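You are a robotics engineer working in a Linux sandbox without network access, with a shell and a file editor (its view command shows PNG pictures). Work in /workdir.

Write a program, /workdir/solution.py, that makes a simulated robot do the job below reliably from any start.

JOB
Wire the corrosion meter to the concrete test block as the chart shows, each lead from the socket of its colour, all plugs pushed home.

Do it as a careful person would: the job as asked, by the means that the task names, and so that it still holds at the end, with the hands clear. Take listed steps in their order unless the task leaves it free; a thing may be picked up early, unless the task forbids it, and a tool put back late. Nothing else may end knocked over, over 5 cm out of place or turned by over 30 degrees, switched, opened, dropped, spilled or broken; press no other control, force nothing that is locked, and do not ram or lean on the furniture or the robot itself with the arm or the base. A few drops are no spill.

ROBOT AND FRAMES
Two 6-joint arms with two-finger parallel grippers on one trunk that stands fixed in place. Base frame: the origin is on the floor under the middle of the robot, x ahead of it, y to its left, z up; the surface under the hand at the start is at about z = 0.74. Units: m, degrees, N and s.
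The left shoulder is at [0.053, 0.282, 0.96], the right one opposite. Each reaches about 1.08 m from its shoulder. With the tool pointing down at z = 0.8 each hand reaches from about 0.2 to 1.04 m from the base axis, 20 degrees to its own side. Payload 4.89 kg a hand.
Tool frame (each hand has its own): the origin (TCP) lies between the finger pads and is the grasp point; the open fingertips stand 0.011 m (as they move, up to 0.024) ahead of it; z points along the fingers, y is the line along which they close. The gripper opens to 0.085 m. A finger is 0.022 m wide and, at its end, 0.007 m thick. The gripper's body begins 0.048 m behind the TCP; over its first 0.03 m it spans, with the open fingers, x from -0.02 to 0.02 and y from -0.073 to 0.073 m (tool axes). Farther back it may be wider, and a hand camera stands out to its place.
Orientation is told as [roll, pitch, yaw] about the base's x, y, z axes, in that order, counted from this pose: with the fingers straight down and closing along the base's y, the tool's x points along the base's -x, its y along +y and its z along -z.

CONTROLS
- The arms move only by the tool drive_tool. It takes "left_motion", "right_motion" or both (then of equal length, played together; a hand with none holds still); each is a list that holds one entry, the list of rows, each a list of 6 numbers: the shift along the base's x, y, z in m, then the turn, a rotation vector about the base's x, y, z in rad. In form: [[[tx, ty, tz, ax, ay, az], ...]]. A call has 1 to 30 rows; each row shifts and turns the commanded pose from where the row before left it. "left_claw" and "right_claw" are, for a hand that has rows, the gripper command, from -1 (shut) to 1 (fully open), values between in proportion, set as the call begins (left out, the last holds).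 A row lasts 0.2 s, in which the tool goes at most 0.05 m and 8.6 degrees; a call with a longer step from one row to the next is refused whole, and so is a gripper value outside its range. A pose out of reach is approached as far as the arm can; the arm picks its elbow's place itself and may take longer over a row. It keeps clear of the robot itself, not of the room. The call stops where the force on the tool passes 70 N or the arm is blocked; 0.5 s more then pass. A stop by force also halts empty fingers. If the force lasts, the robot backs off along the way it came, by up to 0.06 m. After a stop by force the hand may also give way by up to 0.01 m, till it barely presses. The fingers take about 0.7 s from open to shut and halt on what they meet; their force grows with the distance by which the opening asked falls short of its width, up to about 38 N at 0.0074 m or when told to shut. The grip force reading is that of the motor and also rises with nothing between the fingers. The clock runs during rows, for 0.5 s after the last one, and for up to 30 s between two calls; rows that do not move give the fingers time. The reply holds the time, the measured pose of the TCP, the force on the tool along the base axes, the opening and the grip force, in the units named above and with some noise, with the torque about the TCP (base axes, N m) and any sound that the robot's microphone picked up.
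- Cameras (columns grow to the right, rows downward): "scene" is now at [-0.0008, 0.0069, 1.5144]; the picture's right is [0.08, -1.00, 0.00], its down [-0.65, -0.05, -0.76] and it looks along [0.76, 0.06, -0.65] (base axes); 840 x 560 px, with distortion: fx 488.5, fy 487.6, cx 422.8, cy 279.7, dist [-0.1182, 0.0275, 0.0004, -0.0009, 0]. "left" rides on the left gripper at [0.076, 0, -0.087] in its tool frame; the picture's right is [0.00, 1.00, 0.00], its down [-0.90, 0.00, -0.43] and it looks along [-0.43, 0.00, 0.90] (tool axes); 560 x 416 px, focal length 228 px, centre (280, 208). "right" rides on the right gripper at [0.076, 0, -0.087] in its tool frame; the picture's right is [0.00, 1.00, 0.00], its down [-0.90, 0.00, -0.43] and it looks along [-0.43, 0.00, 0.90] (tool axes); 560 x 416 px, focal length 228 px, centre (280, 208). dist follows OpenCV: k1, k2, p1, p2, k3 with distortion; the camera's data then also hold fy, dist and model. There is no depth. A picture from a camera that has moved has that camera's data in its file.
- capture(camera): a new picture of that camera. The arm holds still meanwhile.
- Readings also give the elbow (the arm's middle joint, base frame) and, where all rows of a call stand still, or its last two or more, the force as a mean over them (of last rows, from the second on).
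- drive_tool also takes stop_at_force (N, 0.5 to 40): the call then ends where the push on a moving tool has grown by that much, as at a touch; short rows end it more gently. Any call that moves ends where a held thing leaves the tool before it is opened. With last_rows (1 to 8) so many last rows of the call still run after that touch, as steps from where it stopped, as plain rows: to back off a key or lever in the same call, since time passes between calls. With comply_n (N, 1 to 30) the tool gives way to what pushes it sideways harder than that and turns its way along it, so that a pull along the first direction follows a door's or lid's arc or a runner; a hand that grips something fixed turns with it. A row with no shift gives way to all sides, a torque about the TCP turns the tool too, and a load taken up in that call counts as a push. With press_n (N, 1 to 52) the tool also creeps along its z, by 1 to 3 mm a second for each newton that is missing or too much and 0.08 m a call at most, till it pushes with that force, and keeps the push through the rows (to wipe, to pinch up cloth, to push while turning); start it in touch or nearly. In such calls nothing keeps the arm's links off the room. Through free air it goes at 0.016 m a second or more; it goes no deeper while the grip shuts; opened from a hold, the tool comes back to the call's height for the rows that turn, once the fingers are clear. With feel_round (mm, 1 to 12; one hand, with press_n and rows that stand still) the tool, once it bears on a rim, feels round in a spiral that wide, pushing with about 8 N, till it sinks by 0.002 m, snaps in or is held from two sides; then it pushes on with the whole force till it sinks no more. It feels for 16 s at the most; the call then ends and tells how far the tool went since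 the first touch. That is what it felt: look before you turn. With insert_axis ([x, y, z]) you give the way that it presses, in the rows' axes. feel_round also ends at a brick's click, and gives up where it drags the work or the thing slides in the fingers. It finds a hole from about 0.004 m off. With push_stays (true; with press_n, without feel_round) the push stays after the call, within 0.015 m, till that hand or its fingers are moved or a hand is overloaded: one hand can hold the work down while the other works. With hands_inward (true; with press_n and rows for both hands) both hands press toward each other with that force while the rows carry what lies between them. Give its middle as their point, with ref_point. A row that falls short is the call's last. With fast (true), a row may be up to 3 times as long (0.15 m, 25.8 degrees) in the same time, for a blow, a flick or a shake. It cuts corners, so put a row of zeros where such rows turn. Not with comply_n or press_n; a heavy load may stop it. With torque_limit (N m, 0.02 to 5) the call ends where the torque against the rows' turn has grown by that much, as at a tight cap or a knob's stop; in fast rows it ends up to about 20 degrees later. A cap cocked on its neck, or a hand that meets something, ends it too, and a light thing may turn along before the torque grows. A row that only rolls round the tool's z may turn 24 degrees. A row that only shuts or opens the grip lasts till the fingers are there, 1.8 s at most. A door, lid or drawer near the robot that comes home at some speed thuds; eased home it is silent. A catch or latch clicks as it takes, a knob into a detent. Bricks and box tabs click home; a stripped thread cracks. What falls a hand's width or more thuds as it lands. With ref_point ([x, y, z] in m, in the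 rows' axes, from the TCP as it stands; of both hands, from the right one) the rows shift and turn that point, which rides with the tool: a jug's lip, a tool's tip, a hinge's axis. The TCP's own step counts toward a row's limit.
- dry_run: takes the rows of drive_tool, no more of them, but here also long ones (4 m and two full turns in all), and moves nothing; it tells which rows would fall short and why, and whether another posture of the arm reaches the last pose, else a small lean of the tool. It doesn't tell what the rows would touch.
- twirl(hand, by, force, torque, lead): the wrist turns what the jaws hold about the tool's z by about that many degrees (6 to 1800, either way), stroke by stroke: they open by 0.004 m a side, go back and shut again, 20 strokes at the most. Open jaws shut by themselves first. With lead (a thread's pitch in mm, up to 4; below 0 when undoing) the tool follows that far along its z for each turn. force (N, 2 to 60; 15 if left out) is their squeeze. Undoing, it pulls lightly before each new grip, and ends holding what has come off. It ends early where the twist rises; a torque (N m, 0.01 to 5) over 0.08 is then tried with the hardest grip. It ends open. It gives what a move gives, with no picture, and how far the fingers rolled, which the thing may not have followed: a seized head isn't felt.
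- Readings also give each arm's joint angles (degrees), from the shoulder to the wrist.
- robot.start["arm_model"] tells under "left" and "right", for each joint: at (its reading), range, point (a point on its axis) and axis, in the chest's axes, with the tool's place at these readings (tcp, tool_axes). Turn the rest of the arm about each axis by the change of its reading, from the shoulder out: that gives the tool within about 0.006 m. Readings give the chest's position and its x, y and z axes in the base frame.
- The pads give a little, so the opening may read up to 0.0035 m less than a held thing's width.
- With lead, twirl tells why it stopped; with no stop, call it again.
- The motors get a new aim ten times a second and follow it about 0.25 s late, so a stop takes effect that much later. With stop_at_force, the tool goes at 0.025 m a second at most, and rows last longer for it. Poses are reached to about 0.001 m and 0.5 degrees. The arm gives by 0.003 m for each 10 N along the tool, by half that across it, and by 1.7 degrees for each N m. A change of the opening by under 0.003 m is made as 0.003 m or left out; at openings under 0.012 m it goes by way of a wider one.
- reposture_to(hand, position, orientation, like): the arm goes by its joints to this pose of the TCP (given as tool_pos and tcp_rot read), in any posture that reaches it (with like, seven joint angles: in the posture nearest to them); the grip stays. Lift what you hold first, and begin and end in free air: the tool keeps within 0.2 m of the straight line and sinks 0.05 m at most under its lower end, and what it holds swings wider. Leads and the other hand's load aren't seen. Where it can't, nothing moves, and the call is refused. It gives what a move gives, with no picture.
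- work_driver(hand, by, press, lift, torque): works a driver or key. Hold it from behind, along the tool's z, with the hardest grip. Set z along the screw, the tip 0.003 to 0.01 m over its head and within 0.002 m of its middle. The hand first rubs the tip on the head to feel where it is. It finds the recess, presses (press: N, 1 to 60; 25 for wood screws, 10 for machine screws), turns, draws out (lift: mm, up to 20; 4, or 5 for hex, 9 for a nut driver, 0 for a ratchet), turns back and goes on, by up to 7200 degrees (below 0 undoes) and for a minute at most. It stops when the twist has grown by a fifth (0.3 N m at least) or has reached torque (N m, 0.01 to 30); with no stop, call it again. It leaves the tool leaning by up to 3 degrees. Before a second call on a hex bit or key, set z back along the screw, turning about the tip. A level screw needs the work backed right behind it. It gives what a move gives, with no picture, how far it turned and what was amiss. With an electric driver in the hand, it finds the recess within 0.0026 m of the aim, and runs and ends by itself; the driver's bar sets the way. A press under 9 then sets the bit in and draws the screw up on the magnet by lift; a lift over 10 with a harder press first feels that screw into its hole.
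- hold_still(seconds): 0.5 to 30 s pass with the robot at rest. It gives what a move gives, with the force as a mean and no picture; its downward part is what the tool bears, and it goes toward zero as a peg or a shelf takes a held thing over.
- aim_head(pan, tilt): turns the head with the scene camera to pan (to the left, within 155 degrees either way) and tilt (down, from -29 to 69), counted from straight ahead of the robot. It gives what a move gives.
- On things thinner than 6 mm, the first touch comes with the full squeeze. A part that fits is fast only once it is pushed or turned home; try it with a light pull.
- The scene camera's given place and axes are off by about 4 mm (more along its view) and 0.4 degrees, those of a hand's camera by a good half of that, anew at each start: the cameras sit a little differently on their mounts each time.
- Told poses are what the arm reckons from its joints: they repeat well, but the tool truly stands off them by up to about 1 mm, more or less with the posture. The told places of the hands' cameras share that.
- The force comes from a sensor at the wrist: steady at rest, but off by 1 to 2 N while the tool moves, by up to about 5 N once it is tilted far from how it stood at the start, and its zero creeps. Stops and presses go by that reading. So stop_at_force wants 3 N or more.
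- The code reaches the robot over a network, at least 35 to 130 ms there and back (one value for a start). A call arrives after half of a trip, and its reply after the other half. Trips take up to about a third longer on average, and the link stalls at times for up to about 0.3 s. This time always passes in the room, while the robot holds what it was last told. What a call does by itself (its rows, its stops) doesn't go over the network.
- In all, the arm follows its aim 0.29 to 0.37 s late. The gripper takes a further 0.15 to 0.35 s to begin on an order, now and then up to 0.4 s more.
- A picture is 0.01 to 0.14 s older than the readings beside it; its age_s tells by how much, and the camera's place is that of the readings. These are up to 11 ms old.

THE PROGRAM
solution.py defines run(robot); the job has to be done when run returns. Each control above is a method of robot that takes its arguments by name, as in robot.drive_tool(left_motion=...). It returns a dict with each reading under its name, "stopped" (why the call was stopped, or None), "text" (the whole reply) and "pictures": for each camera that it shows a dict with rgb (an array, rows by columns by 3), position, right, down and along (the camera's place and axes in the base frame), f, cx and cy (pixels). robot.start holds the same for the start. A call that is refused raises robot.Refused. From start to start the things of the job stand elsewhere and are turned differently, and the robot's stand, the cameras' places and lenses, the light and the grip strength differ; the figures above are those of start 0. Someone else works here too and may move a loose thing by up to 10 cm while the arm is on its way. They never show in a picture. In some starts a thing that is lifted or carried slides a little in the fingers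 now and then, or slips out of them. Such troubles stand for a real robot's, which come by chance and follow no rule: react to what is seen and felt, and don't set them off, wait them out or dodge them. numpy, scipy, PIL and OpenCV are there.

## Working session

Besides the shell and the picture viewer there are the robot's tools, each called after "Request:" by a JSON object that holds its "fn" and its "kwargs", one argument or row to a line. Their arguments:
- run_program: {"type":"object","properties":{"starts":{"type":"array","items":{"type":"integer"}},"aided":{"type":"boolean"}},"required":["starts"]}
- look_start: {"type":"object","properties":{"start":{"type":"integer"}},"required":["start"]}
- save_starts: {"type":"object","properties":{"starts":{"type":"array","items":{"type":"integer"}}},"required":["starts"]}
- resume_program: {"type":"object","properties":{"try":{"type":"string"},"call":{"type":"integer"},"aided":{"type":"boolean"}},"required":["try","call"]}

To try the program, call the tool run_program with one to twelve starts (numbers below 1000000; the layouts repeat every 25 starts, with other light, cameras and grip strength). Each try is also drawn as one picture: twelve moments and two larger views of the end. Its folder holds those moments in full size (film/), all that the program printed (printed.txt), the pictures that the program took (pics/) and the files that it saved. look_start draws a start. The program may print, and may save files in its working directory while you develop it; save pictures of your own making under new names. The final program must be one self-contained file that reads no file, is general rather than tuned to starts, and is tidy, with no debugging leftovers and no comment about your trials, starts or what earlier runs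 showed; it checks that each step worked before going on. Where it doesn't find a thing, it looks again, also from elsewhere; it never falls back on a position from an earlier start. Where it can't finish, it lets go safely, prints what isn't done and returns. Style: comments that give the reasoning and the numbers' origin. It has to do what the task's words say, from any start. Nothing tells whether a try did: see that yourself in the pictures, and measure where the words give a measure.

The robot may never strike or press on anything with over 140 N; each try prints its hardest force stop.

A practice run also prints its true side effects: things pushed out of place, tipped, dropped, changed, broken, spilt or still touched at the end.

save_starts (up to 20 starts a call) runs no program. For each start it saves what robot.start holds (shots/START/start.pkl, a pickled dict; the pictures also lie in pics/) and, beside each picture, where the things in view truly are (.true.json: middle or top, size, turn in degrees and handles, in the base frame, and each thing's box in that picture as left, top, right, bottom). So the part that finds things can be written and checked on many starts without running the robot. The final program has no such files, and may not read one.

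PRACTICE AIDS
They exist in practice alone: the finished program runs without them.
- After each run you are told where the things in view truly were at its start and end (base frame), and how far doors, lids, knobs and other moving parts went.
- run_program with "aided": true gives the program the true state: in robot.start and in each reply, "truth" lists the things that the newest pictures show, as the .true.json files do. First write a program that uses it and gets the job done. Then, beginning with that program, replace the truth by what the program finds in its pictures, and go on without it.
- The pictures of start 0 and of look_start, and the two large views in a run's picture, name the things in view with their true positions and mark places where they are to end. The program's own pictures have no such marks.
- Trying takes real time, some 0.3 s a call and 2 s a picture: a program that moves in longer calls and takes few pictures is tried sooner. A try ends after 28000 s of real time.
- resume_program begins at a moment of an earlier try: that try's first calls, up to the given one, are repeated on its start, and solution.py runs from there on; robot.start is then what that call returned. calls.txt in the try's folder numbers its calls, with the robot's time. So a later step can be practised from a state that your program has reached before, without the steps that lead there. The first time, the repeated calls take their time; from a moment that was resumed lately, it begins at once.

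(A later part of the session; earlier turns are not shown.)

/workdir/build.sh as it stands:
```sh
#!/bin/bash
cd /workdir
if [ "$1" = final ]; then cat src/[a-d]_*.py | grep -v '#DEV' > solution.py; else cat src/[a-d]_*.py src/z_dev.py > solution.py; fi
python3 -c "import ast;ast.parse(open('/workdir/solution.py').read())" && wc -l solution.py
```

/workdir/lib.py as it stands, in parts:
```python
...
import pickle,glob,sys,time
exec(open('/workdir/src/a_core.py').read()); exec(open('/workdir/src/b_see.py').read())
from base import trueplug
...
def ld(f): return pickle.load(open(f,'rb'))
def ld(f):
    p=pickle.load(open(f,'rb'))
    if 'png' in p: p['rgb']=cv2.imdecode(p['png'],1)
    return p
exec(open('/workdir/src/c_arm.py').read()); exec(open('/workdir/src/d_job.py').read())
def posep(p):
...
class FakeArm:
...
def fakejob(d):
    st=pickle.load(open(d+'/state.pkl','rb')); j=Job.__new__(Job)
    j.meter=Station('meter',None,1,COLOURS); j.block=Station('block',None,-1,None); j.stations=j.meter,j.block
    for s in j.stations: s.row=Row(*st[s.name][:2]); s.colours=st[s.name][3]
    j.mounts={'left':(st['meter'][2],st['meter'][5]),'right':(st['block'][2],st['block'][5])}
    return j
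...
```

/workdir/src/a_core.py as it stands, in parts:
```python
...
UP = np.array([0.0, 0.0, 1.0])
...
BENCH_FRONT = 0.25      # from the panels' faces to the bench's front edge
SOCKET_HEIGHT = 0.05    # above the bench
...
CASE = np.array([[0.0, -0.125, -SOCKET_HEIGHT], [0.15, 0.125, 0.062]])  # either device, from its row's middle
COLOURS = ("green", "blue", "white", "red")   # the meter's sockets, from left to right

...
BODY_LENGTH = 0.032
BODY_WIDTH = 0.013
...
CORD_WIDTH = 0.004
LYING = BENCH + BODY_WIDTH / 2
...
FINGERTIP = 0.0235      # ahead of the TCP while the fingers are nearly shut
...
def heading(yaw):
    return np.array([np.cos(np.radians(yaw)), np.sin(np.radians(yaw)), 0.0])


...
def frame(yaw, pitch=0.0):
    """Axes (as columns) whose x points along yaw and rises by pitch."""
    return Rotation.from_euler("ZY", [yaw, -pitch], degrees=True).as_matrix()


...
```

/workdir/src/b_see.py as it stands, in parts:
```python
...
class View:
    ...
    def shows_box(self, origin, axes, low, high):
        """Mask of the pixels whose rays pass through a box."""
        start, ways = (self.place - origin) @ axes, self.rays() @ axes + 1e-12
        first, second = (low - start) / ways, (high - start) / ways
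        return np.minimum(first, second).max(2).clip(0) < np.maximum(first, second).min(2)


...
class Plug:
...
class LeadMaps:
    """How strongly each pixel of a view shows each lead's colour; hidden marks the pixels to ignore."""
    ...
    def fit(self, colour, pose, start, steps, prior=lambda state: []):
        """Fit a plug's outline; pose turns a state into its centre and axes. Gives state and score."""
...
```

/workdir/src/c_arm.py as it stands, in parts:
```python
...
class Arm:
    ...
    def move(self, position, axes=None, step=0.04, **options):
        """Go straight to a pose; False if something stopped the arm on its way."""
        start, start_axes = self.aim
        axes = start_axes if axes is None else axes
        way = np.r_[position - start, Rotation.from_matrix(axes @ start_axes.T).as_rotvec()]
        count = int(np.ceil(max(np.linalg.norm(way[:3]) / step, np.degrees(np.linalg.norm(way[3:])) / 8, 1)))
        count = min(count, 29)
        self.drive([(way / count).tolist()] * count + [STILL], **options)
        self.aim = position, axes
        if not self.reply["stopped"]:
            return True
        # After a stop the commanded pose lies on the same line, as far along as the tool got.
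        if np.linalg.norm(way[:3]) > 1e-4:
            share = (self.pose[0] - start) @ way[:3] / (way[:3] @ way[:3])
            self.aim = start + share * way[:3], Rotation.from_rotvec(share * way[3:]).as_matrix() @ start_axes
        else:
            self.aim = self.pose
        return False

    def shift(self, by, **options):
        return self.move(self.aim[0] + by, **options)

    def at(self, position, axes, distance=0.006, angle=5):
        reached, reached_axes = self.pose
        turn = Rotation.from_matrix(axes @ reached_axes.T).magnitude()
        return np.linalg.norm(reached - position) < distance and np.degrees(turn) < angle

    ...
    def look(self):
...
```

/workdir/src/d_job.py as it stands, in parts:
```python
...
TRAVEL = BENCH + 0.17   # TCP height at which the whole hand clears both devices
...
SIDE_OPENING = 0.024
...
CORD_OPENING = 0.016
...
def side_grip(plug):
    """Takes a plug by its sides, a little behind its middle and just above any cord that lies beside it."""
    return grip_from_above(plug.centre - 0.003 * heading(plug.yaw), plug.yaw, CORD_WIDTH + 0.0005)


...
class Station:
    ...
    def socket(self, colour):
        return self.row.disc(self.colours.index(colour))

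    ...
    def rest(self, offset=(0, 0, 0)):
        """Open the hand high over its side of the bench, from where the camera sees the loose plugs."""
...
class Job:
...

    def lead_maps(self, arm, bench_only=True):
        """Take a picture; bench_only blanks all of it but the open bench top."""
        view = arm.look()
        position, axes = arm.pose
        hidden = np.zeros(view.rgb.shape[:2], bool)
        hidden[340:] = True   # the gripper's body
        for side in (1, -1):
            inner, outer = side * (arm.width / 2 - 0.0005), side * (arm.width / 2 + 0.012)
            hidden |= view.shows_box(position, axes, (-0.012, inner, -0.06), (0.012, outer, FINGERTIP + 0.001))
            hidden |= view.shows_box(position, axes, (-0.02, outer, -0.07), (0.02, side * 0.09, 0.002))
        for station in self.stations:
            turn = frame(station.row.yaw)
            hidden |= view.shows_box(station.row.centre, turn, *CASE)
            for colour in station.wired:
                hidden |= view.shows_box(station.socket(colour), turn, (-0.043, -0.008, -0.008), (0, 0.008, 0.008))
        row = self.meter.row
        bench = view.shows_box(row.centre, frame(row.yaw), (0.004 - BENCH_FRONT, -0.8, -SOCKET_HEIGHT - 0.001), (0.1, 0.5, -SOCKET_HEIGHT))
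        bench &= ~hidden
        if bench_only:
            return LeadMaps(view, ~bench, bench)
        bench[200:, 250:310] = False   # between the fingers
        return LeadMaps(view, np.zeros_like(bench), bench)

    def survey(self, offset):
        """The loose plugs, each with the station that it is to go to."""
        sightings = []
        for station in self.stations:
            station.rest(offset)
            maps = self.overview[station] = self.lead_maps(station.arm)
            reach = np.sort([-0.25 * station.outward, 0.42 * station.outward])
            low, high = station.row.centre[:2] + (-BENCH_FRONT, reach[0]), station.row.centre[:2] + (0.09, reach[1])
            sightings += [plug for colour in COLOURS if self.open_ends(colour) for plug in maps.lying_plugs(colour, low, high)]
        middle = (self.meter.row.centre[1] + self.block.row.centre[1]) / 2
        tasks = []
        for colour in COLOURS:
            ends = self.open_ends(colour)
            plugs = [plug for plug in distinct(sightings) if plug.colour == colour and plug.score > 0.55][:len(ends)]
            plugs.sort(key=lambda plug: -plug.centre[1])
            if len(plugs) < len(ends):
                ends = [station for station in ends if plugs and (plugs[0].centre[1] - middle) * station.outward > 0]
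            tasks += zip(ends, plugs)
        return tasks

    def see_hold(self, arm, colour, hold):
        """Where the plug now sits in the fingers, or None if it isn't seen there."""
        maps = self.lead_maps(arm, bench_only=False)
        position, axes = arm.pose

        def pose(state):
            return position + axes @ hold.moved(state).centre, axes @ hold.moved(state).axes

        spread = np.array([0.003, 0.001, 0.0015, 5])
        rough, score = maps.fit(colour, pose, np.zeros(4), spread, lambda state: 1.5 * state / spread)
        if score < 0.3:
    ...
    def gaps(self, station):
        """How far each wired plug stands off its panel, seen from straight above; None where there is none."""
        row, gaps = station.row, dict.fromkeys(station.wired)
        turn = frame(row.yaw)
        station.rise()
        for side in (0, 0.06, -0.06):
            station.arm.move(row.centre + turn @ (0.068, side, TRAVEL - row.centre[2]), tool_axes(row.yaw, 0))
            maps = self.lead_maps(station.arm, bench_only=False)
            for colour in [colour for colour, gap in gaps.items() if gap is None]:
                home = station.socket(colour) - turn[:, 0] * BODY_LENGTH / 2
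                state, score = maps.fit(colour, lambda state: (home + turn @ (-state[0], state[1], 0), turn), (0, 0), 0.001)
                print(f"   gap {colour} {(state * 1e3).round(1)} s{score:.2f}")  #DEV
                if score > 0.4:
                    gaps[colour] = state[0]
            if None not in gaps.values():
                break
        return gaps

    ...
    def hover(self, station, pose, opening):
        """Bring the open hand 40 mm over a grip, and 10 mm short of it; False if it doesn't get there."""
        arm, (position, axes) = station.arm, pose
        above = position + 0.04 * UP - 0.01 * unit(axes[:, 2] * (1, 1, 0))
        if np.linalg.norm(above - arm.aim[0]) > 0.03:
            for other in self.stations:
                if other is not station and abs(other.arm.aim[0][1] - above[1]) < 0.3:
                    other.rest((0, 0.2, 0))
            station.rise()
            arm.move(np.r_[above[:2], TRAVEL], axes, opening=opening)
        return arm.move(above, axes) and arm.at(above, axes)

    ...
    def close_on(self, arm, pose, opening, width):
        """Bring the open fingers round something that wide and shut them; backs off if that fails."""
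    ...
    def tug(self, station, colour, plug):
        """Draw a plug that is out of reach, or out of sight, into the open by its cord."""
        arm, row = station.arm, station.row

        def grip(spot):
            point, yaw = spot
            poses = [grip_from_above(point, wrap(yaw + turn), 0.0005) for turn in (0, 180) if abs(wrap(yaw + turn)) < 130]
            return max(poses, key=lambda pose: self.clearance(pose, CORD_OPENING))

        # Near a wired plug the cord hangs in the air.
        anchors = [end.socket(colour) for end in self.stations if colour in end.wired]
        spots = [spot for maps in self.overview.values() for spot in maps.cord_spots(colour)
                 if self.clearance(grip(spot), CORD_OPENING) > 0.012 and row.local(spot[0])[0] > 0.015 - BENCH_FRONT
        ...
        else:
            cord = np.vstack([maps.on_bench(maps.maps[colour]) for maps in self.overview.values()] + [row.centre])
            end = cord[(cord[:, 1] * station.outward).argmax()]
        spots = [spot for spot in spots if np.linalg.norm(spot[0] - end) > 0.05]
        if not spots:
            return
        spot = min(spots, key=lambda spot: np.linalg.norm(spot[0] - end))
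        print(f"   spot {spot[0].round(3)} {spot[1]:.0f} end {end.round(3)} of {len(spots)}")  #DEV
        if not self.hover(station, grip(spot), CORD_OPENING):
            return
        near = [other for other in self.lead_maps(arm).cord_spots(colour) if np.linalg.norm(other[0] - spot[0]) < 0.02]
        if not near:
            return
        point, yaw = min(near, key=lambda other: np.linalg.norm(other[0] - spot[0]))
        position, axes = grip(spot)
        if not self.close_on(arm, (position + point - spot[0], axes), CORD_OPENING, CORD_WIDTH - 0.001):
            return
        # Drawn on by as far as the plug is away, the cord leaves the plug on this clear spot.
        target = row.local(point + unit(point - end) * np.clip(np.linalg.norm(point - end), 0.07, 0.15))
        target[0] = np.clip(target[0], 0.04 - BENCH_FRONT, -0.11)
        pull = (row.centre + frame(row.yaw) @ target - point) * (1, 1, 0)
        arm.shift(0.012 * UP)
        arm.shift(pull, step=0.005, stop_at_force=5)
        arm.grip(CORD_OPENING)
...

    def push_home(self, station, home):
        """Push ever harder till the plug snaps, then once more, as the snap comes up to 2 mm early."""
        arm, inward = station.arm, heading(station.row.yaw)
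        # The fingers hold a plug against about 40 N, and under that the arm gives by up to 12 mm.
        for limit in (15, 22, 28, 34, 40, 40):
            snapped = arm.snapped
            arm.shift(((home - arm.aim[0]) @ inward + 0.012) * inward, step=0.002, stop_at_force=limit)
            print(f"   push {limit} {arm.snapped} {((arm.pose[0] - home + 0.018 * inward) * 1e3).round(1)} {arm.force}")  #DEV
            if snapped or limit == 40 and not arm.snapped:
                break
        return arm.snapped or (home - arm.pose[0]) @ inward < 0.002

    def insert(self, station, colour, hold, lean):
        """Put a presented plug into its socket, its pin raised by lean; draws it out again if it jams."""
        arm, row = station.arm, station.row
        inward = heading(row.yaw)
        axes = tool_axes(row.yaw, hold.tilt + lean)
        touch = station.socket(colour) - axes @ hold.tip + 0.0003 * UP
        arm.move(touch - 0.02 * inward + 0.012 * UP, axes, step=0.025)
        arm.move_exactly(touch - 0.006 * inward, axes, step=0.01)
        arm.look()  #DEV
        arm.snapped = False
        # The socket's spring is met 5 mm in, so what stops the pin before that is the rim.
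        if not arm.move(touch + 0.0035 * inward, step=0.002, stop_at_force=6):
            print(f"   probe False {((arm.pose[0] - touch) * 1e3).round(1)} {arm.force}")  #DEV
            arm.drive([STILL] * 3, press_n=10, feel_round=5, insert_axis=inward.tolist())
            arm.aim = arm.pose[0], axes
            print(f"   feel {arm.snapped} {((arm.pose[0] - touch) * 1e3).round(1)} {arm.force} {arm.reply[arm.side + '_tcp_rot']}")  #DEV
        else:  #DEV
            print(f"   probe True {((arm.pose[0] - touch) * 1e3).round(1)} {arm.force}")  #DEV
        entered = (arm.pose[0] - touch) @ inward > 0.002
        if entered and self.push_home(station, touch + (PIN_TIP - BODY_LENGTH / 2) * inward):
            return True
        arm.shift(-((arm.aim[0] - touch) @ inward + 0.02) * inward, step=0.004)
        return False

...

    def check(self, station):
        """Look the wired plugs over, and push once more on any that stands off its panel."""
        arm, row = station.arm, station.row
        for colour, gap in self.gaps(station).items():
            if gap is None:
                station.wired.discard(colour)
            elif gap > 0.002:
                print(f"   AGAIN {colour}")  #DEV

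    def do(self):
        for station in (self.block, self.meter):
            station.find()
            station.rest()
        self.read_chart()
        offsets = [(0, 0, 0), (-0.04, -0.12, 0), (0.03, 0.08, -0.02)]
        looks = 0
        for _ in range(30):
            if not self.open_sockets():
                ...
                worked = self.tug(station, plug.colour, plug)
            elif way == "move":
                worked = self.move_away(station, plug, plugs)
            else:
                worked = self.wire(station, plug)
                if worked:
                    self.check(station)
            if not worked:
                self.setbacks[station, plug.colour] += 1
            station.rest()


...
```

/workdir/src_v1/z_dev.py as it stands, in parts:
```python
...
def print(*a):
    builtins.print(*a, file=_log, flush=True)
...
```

View /workdir/v/a.png

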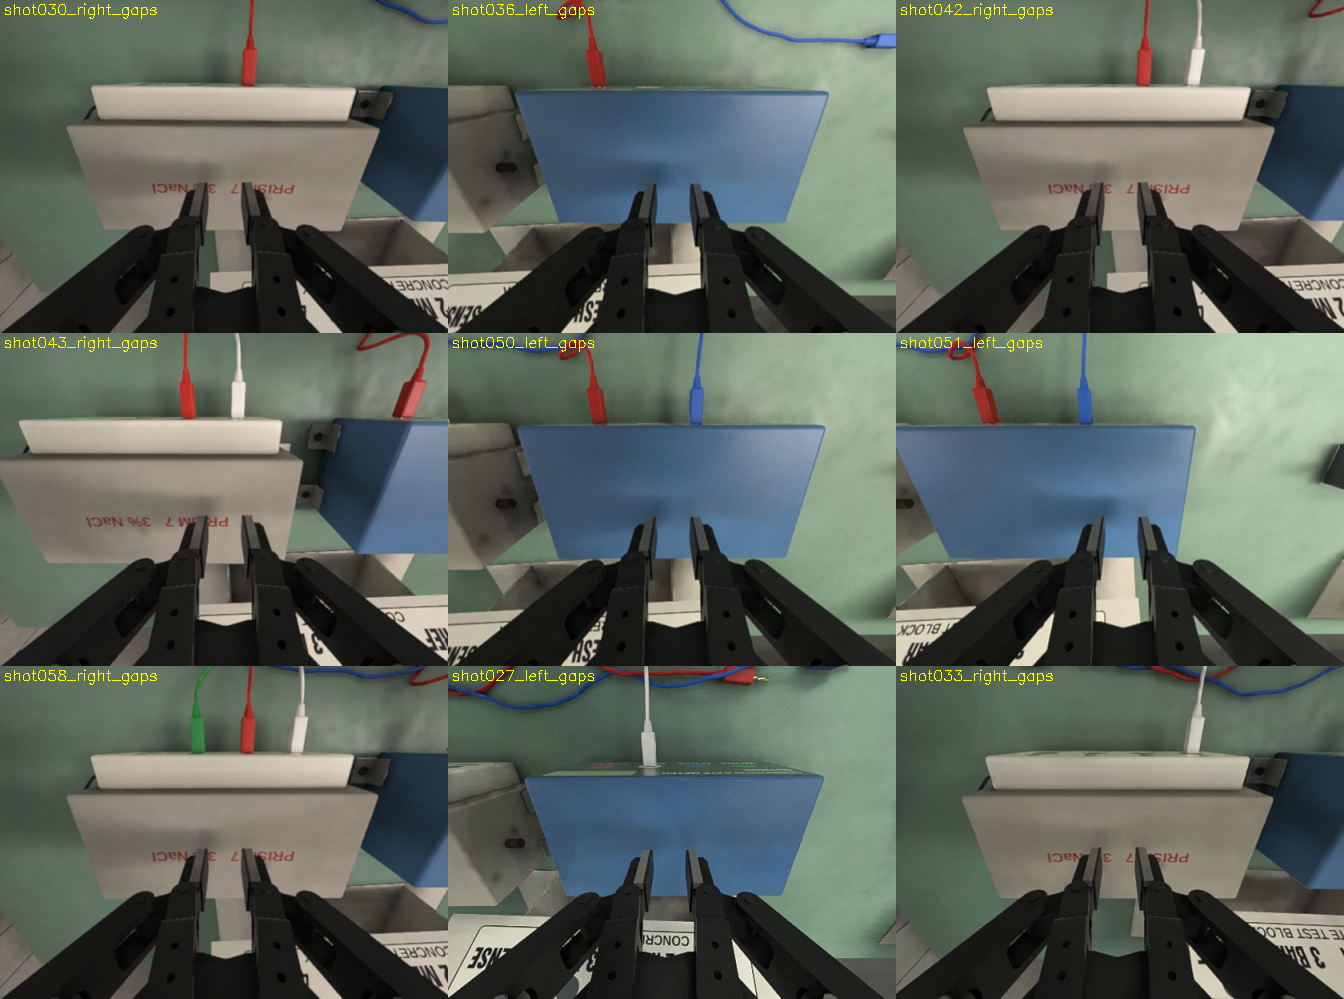

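```bash
cd /workdir && awk '$1>=228 && $1<=240' v/d.txt | cut -c1-480; grep -h "out of reach\|leant\|blocked" runs/009*/detail.txt | cut -c1-330 | head -20
```

```text
228 shot 69 survey
229 l 417.7 {'left_claw': 1.0} [0.7618, 0.4222, 0.9795] [0.4, -1.1, 0.1] [-0.9, -0.3, 0.6] 0.0851 0.0 [[160.0, -180.0]", 'stops so far: 1']
230 r 420.6 {'right_claw': -0.6235294117647059} [0.7797, 0.0534, 0.9095] [0.2, -13.7, -63.1] [0.3, -0.5, -0.4] 0.0156 0.1 [[80.0, -260.0]", 'stops so far: 1']
231 r 422.2 {} [0.7792, 0.0529, 0.8053] [0.2, -13.7, -63.0] [-0.2, -0.5, 0.5] 0.0156 0.1 [[80.0, -260.0]", 'stops so far: 1']
232 shot 70 tug
233 r 423.7 {} [0.782, 0.0479, 0.7829] [0.2, -13.7, -63.0] [0.4, 0.0, 0.4] 0.0156 0.0 [[80.0, -260.0]", 'stops so far: 1']
234 r 425.6 {'stop_at_force': 6} [0.7847, 0.045, 0.767] [0.1, -13.7, -63.0] [0.3, -0.7, 1.2] 0.0156 0.0 [[80.0, -260.0]", 'stops so far: 1', "stopped in row 5 (right hand): the force on the tool changed by as much as was asked; the commanded pose now lies on the row's line, as far along as the tool got"]
235 r 426.9 {'right_claw': -1.0} [0.7846, 0.045, 0.7671] [0.1, -13.7, -63.0] [0.2, -0.6, 0.3] 0.002 37.4 [[80.0, -260.0]", 'stops so far: 1']
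236 r 428.1 {} [0.7846, 0.0449, 0.7784] [0.1, -13.7, -63.0] [0.0, -0.3, -0.5] 0.002 38.0 [[80.0, -260.0]", 'stops so far: 1']
237 r 433.8 {'stop_at_force': 5} [0.7605, 0.1637, 0.7784] [0.4, -13.6, -63.0] [0.1, -1.0, 0.0] 0.002 38.2 ['right hand out of reach, approached as far as the arm can: row 24 (row 24: joint 3 at its end (1 is at the shoulder); short by 0.006 m and 0.0 degrees)', [70.0, -270.0]", 'stops so far: 1']
238 r 435.2 {'right_claw': -0.6235294117647059} [0.7605, 0.1637, 0.7784] [0.4, -13.6, -63.0] [0.0, -1.1, -0.2] 0.0161 0.0 [[70.0, -270.0]", 'stops so far: 1']
239 r 436.3 {} [0.7593, 0.1619, 0.8222] [0.8, -13.6, -63.1] [0.3, -0.8, -0.2] 0.0161 0.1 ['right hand out of reach, approached as far as the arm can: row 2 (row 2: joint 3 at its end (1 is at the shoulder); short by 0.022 m and 0.0 degrees)', [70.0, -270.0]", 'stops so far: 1']
240 r 439.9 {'right_claw': 1.0} [0.7759, -0.3075, 0.8915] [0.8, -0.4, 0.5] [-0.1, 0.2, -0.5] 0.0851 0.1 [[170.0, -170.0]", 'stops so far: 1']
```

View /workdir/runs/010_start14/film.png

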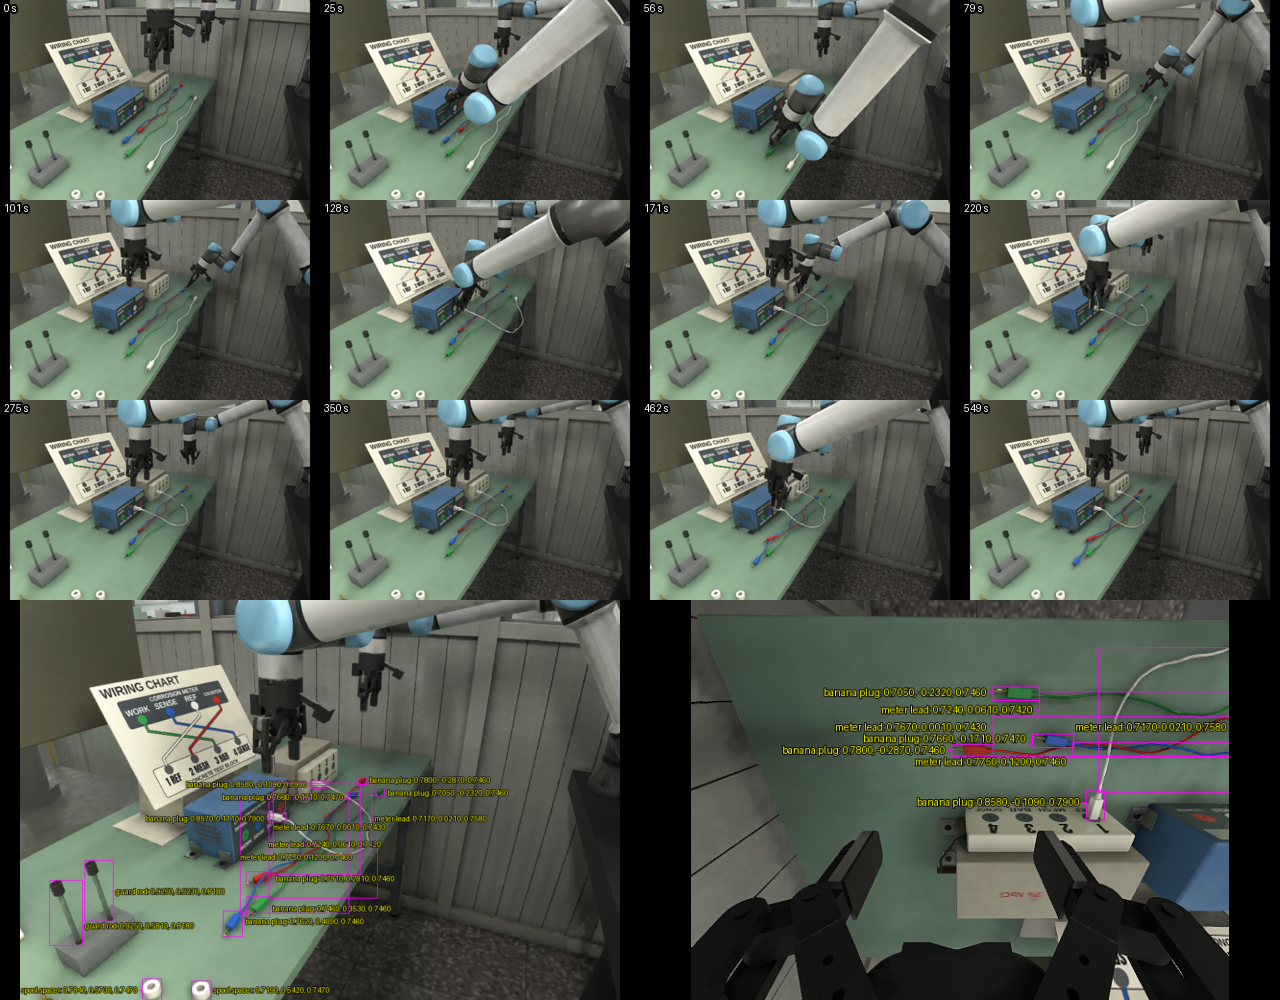

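```bash
cd /workdir && grep -h "out of reach" runs/010*/detail.txt | grep "^[0-9]* l" | cut -c1-100 | head -5; python3 - <<'E'
p='/workdir/src/c_arm.py'; s=open(p).read()
a=s.index("        self.aim = position, axes\n"); b=s.index("    def shift")
s=s[:a]+'''        stopped = self.reply["stopped"] or ""
        if "lies on the row's line" in stopped and np.linalg.norm(way[:3]) > 1e-4:
            # After a touch the commanded pose lies on the same line, as far along as the tool got.
            share = (self.pose[0] - start) @ way[:3] / (way[:3] @ way[:3])
            self.aim = start + share * way[:3], Rotation.from_rotvec(share * way[3:]).as_matrix() @ start_axes
            return False
        if stopped or "out of reach" in self.reply["text"] or not options.get("stop_at_force") and not self.at(position, axes):
            self.aim = self.pose
            return False
        self.aim = position, axes
        return True

'''+s[b:]
s=s.replace("False if something stopped the arm on its way.","False if the arm was stopped or fell short.")
open(p,'w').write(s)
p='/workdir/src/d_job.py'; s=open(p).read()
a=s.index("    def lead_maps"); b=s.index("    def survey")
s=s[:a]+'''    def lead_maps(self, arm, subject="loose"):
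        """Take a picture of the "loose", "wired" or "held" plugs, and blank what can't be one of them."""
        view = arm.look()
        position, axes = arm.pose
        hand = np.zeros(view.rgb.shape[:2], bool)
        cases, wired = hand.copy(), hand.copy()
        hand[340:] = True   # the gripper's body
        for side in (1, -1):
            inner, outer = side * (arm.width / 2 - 0.0005), side * (arm.width / 2 + 0.012)
            hand |= view.shows_box(position, axes, (-0.012, inner, -0.06), (0.012, outer, FINGERTIP + 0.001))
            hand |= view.shows_box(position, axes, (-0.02, outer, -0.07), (0.02, side * 0.09, 0.002))
        for station in self.stations:
            turn = frame(station.row.yaw)
            cases |= view.shows_box(station.row.centre, turn, *CASE)
            for colour in station.wired:
                wired |= view.shows_box(station.socket(colour), turn, (-0.043, -0.008, -0.008), (0, 0.008, 0.008))
        row = self.meter.row
        bench = view.shows_box(row.centre, frame(row.yaw), *BENCH_TOP) & ~(hand | cases | wired)
        if subject == "held":
            bench[200:, 250:310] = False   # between the fingers
        hidden = {"loose": ~bench, "wired": hand | cases, "held": np.zeros_like(hand)}[subject]
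        return LeadMaps(view, hidden, bench)

'''+s[b:]
s=s.replace('''maps = self.lead_maps(arm, bench_only=False)''','''maps = self.lead_maps(arm, "held")''').replace('''self.lead_maps(station.arm, bench_only=False)''','''self.lead_maps(station.arm, "wired")''')
s=s.replace("(0.068, side, TRAVEL","(0.02, side, TRAVEL").replace("for side in (0, 0.06, -0.06):","for side in (0.02, 0.07, -0.02):").replace("(0.02, side, TRAVEL","(0.02, side * station.outward, TRAVEL").replace("seen from straight above","seen from above")
s=s.replace('''abs(other.arm.aim[0][1] - above[1]) < 0.3:
                    other.rest((0, 0.2, 0))''','''abs(other.arm.aim[0][1] - above[1]) < 0.25:
                    other.rest((0, 0.08, 0))''')
s=s.replace("        return arm.move(above, axes) and arm.at(above, axes)","        return arm.move(above, axes)")
s=s.replace('''        arm, row = station.arm, station.row

        def grip(spot):''','''        row = station.row

        def grip(spot):''')
s=s.replace('''        if not self.hover(station, grip(spot), CORD_OPENING):
            return
''','''        nearer = min(self.stations, key=lambda other: abs(other.row.centre[1] - spot[0][1]))
        arm = nearer.arm
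        if not self.hover(nearer, grip(spot), CORD_OPENING):
            return
''')
s=s.replace('''                self.setbacks[station, plug.colour] += 1
            station.rest()''','''                self.setbacks[station, plug.colour] += 1
            for station in self.stations:
                station.rest()''')
s=s.replace("CORD_OPENING, CORD_WIDTH - 0.001)","CORD_OPENING, CORD_WIDTH - 0.0015)")
open(p,'w').write(s)
p='/workdir/src/a_core.py'; s=open(p).read()
s=s.replace('''COLOURS = (''','''BENCH_TOP = np.array([[0.004 - BENCH_FRONT, -0.8, -SOCKET_HEIGHT - 0.001], [0.1, 0.5, -SOCKET_HEIGHT]])  # from the meter's
COLOURS = (''',1)
open(p,'w').write(s)
E
cat > t19.py <<'E'
from lib import *
import re,os
out={}
for d in sorted(glob.glob(sys.argv[1])):
    j=fakejob(d)
    for f in sorted(glob.glob(d+'/shot*_gaps.pkl')):
        p=ld(f); arm=FakeArm(p,j.mounts[p['side']]); st=j.meter if p['side']=='left' else j.block
        T=[np.array(x['centre']) for x in p['truth'] if x['name']=='banana plug']
        st.wired={c for c in COLOURS if any(np.linalg.norm(t-st.socket(c))<0.03 for t in T)}
        maps=j.lead_maps(arm,'wired'); turn=frame(st.row.yaw)
        for colour in st.wired:
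            home = st.socket(colour) - turn[:, 0] * BODY_LENGTH / 2
            state, score = maps.fit(colour, lambda state: (home + turn @ (-state[0], state[1], 0), turn), (0, 0), 0.001)
            out.setdefault((st.name,colour),[]).append('%.1f/%.2f'%(state[0]*1e3,score))
for k in sorted(out): print(k,*out[k])
E
python3 t19.py 'runs/010*'
```

```text
172 l 262.2 {} [0.8891, 0.0748, 0.9089] [0.4, 1.3, -0.2] [0.1, -0.1, 0.5] 0.0241 0.1 ['left hand out
96 l 141.6 {} [0.9228, 0.1323, 0.9089] [0.0, -1.5, 0.0] [0.0, -0.1, 0.5] 0.024 0.0 ['left hand out o
109 l 168.7 {} [0.9256, 0.1335, 0.9099] [-0.2, -2.0, -0.2] [0.4, 0.4, 0.4] 0.0239 0.1 ['left hand ou
188 l 281.4 {} [0.8876, 0.0732, 0.9091] [0.2, 1.5, -0.1] [-0.3, 0.3, 0.1] 0.0236 0.0 ['left hand out
('block', 'blue') 0.0/0.99
('block', 'green') 0.4/0.95 0.2/0.95 0.2/0.96
('block', 'red') 0.3/0.93 0.4/0.90 -0.7/0.97 -0.6/0.99 -0.6/0.99 -0.8/0.89 -0.7/0.97 -0.6/0.98
('block', 'white') 0.4/0.96 0.8/0.98 0.1/0.87 0.5/0.95 0.4/0.97 0.3/0.91 0.4/0.95 -2.9/0.56 -0.5/0.90 -0.4/0.92 -3.3/0.60 -0.3/0.94 0.1/0.99 -0.6/0.89 -0.2/0.94 -0.3/0.94
('meter', 'blue') 0.4/1.00 0.2/1.00 0.2/1.00 -0.2/0.99 0.2/1.00 0.0/0.99
('meter', 'red') 1.3/0.99 0.7/0.99 1.2/0.99 1.1/0.99
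('meter', 'white') 0.8/0.99 0.8/0.98 0.5/0.99 0.6/0.97 0.3/0.93 -0.1/0.93
```

```bash
cd /workdir && grep -A8 "wire red meter" runs/010_start3/log.txt | head -12 | cut -c1-150;  grep -h "probe\|push\|feel\|hold" runs/010*/log.txt | cut -c1-110 | awk '/hold/{printf "\n%s", $0; next} {printf " |%s %s %s %s", $1,$2,$3,$4}' | sed 's/ \+/ /g' | cut -c1-230
```

```text
[31][32]wire red meter [0.724 0.178] 102 s0.99  of 7
[33]   hover [0.7228 0.1779] 102 s0.97 
   short 0.0004 width 0.0127
[34]   hold [ 0.5  0.7  0.1 -2.3] [ 0.2  0.7  0.  -2.2] s0.86  
[35]   probe True [ 3.  -0.2  0.4] [ 0.  -0.2  0.2]
   push 15 False [14.1 -0.3  0.3] [ 0.9 -0.1  0. ]
   push 22 True [16.7 -0.2  0.1] [-2.2  0.5  0. ]
   push 28 True [17.1 -0.2 -0. ] [-1.6  0.6  0. ]
[36]   gap red [ 1.3 -0.9] s0.97

[22] hold [ 2.7 -0. -2.5 3. ] [ 0.9 -0. 0.2 -4. ] s0.55 MOVED |[23] probe True [ |push 15 False [12. |push 22 True [19.9 |push 28 True [20.2
[28] hold [ 1.1 0. -1.5 2.7] [-0.3 0. -0.1 0.3] s0.67 |[29] probe True [ |push 15 False [14.4 |push 22 True [19. |push 28 True [19.3
[57] hold [-1.1 -0. 1.4 0.7] [ 1. -0. 0.3 -0.7] s0.82 |[58] probe True [ |push 15 False [11.9 |push 22 False [13.3 |push 28 True [18.1 |push 34 True [18.3
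[65] hold [ 0.1 -0. 0.5 -1.6] [-0.1 -0. -0. 1.4] s0.81 |[66] probe True [ |push 15 False [14.3 |push 22 True [18.4 |push 28 True [18.4
[83] hold [ 0.5 0. -0.1 -0.5] [-0. 0. 0. 0.6] s0.84 |[84] probe True [ |push 15 False [13. |push 22 False [15.1 |push 28 True [17.9 |push 34 True [18.4
[25] hold [ 1.5 0.2 -1.7 1.4] [ 0.1 0.2 0. -2.1] s0.68 |[26] probe True [ |push 15 False [13.8 |push 22 True [18.1 |push 28 True [19.2
[31] hold [ 2.7 0. -1.6 0.8] [ 0.8 0. 0.2 -0.8] s0.75 |[32] probe True [ |push 15 False [15.3 |push 22 True [18.2 |push 28 True [18.3
[28] hold [ 3.1 -0.1 -2.4 2.7] [ 0.7 -0.1 0.2 -2.2] s0.49 |[29] probe True [ |push 15 True [18.6 |push 22 True [18.7
[34] hold [ 2.5 -0.5 -2.3 3.1] [ 0.2 -0.5 0. -1.3] s0.54 |[35] probe True [ |push 15 False [15. |push 22 True [19. |push 28 True [19.3
[28] hold [ 0.5 1.3 -0.1 -0.8] [ 0.1 1.3 0. -0.2] s0.88 |[29] probe True [ |push 15 True [18.3 |push 22 True [18.3
[34] hold [ 0.5 0.7 0.1 -2.3] [ 0.2 0.7 0. -2.2] s0.86 |[35] probe True [ |push 15 False [14.1 |push 22 True [16.7 |push 28 True [17.1
[40] hold [ 2.1 1.3 -1.8 4.7] [ 0.8 1.3 0.2 -1.6] s0.65 |[41] probe True [ |push 15 True [18.8 |push 22 True [18.8
[48] hold [ 1.1 0.6 -0.3 -0.6] [ 1. 0.6 0.3 -3.8] s0.92 MOVED |[49] probe True [ |push 15 False [11.5 |push 22 True [19.4 |push 28 True [19.8
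[56] hold [ 1.7 1.4 -0.6 -0.6] [0.2 1.4 0.1 0.3] s0.95 |[57] probe True [ |push 15 False [13.1 |push 22 True [16.7 |push 28 True [18.
[82] hold [ 2.9 1.3 0.9 -0.9] [ 2.7 1.3 0.9 -0.8] s0.89 |[83] probe True [ |push 15 True [15.2 |push 22 True [15.2
```

```bash
cd /workdir && python3 - <<'E'
p='/workdir/src/d_job.py'; s=open(p).read()
a=s.index("    def push_home"); b=s.index("    def insert")
s=s[:a]+'''    def push_home(self, station, home):
        """Push ever harder till the plug snaps; home is the tool's place once the plug is in."""
        arm, inward = station.arm, heading(station.row.yaw)

        def push(limit):
            # The arm gives under the push, so it is aimed well beyond.
            arm.shift(((home - arm.aim[0]) @ inward + 0.012) * inward, step=0.002, stop_at_force=limit)
            print(f"   push {limit} {arm.snapped} {((arm.pose[0] - home + 0.018 * inward) * 1e3).round(1)} {arm.force}")  #DEV

        # The fingers hold a plug against about 40 N.
        for limit in (20, 28, 34, 40):
            push(limit)
            if arm.snapped:
                push(max(limit, 34))   # the snap comes up to 2 mm early
                return True
        return (home - arm.pose[0]) @ inward < 0.002

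'''+s[b:]
a=s.index("    def check(self"); b=s.index("    def do(self")
s=s[:a]+'''    def push_again(self, station, colour, gap):
        arm, row = station.arm, station.row
        inward = heading(row.yaw)
        centre = station.socket(colour) - (BODY_LENGTH / 2 + gap) * inward
        position, axes = side_grip(Plug(colour, centre, row.yaw))
        position += (centre[2] - LYING) * UP
        if self.hover(station, (position, axes), SIDE_OPENING) and self.close_on(arm, (position, axes), SIDE_OPENING, BODY_WIDTH):
            arm.snapped = False
            self.push_home(station, position + gap * inward)
            arm.grip(SIDE_OPENING)

    def check(self, station):
        """Look the wired plugs over, and push again on any that stands off its panel."""
        for colour, gap in self.gaps(station).items():
            if gap is None:
                station.wired.discard(colour)
            elif gap > 0.0015:
                print(f"   AGAIN {colour}")  #DEV
                self.push_again(station, colour, gap)

'''+s[b:]
s=s.replace("cases |= view.shows_box(station.row.centre, turn, *CASE)","cases |= view.shows_box(station.row.centre, turn, CASE[0] - 0.001, CASE[1] + 0.001)")
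open(p,'w').write(s)
E
./build.sh; cat > res.py <<'E'
import re,glob,sys,numpy as np
for d in sorted(glob.glob(sys.argv[1]),key=lambda d:int(d.split('start')[1])):
    t=open(d+'/log.txt').read()
    out=[]
    for blk in re.split(r'(?=(?:wire|move|tug) (?:green|blue|white|red) (?:meter|block))',t)[1:]:
        w=blk.split(); s=w[0][0].upper()+w[1][0]+w[2][0]
        P=re.findall(r'push (\d+) (\w+)',blk); sn=[p[0] for p in P if p[1]=='True']
        if w[0]=='wire': s+=sn[0] if sn else '--'
        if w[0]!='wire' and 'width' not in blk: s+='!'
        for k,c in (('feel','f'),('MOVED','m'),('CROSSED','x'),('AGAIN','A'),('no pin','p'),('lost','L'),('!!','#'),('nothing','N')):
            s+=c*min(blk.count(k),1 if c=='x' else 3)
        if blk.count('probe')>1: s+='R%d'%blk.count('probe')
        if blk.count('hover')>1: s+='h%d'%blk.count('hover')
        out.append(s)
    print(d.split('start')[1],' '.join(out),'|',*re.findall(r'END t (\S+)',t),*re.findall(r'Not done.*',t))
E
```

```text
1116 solution.py
```

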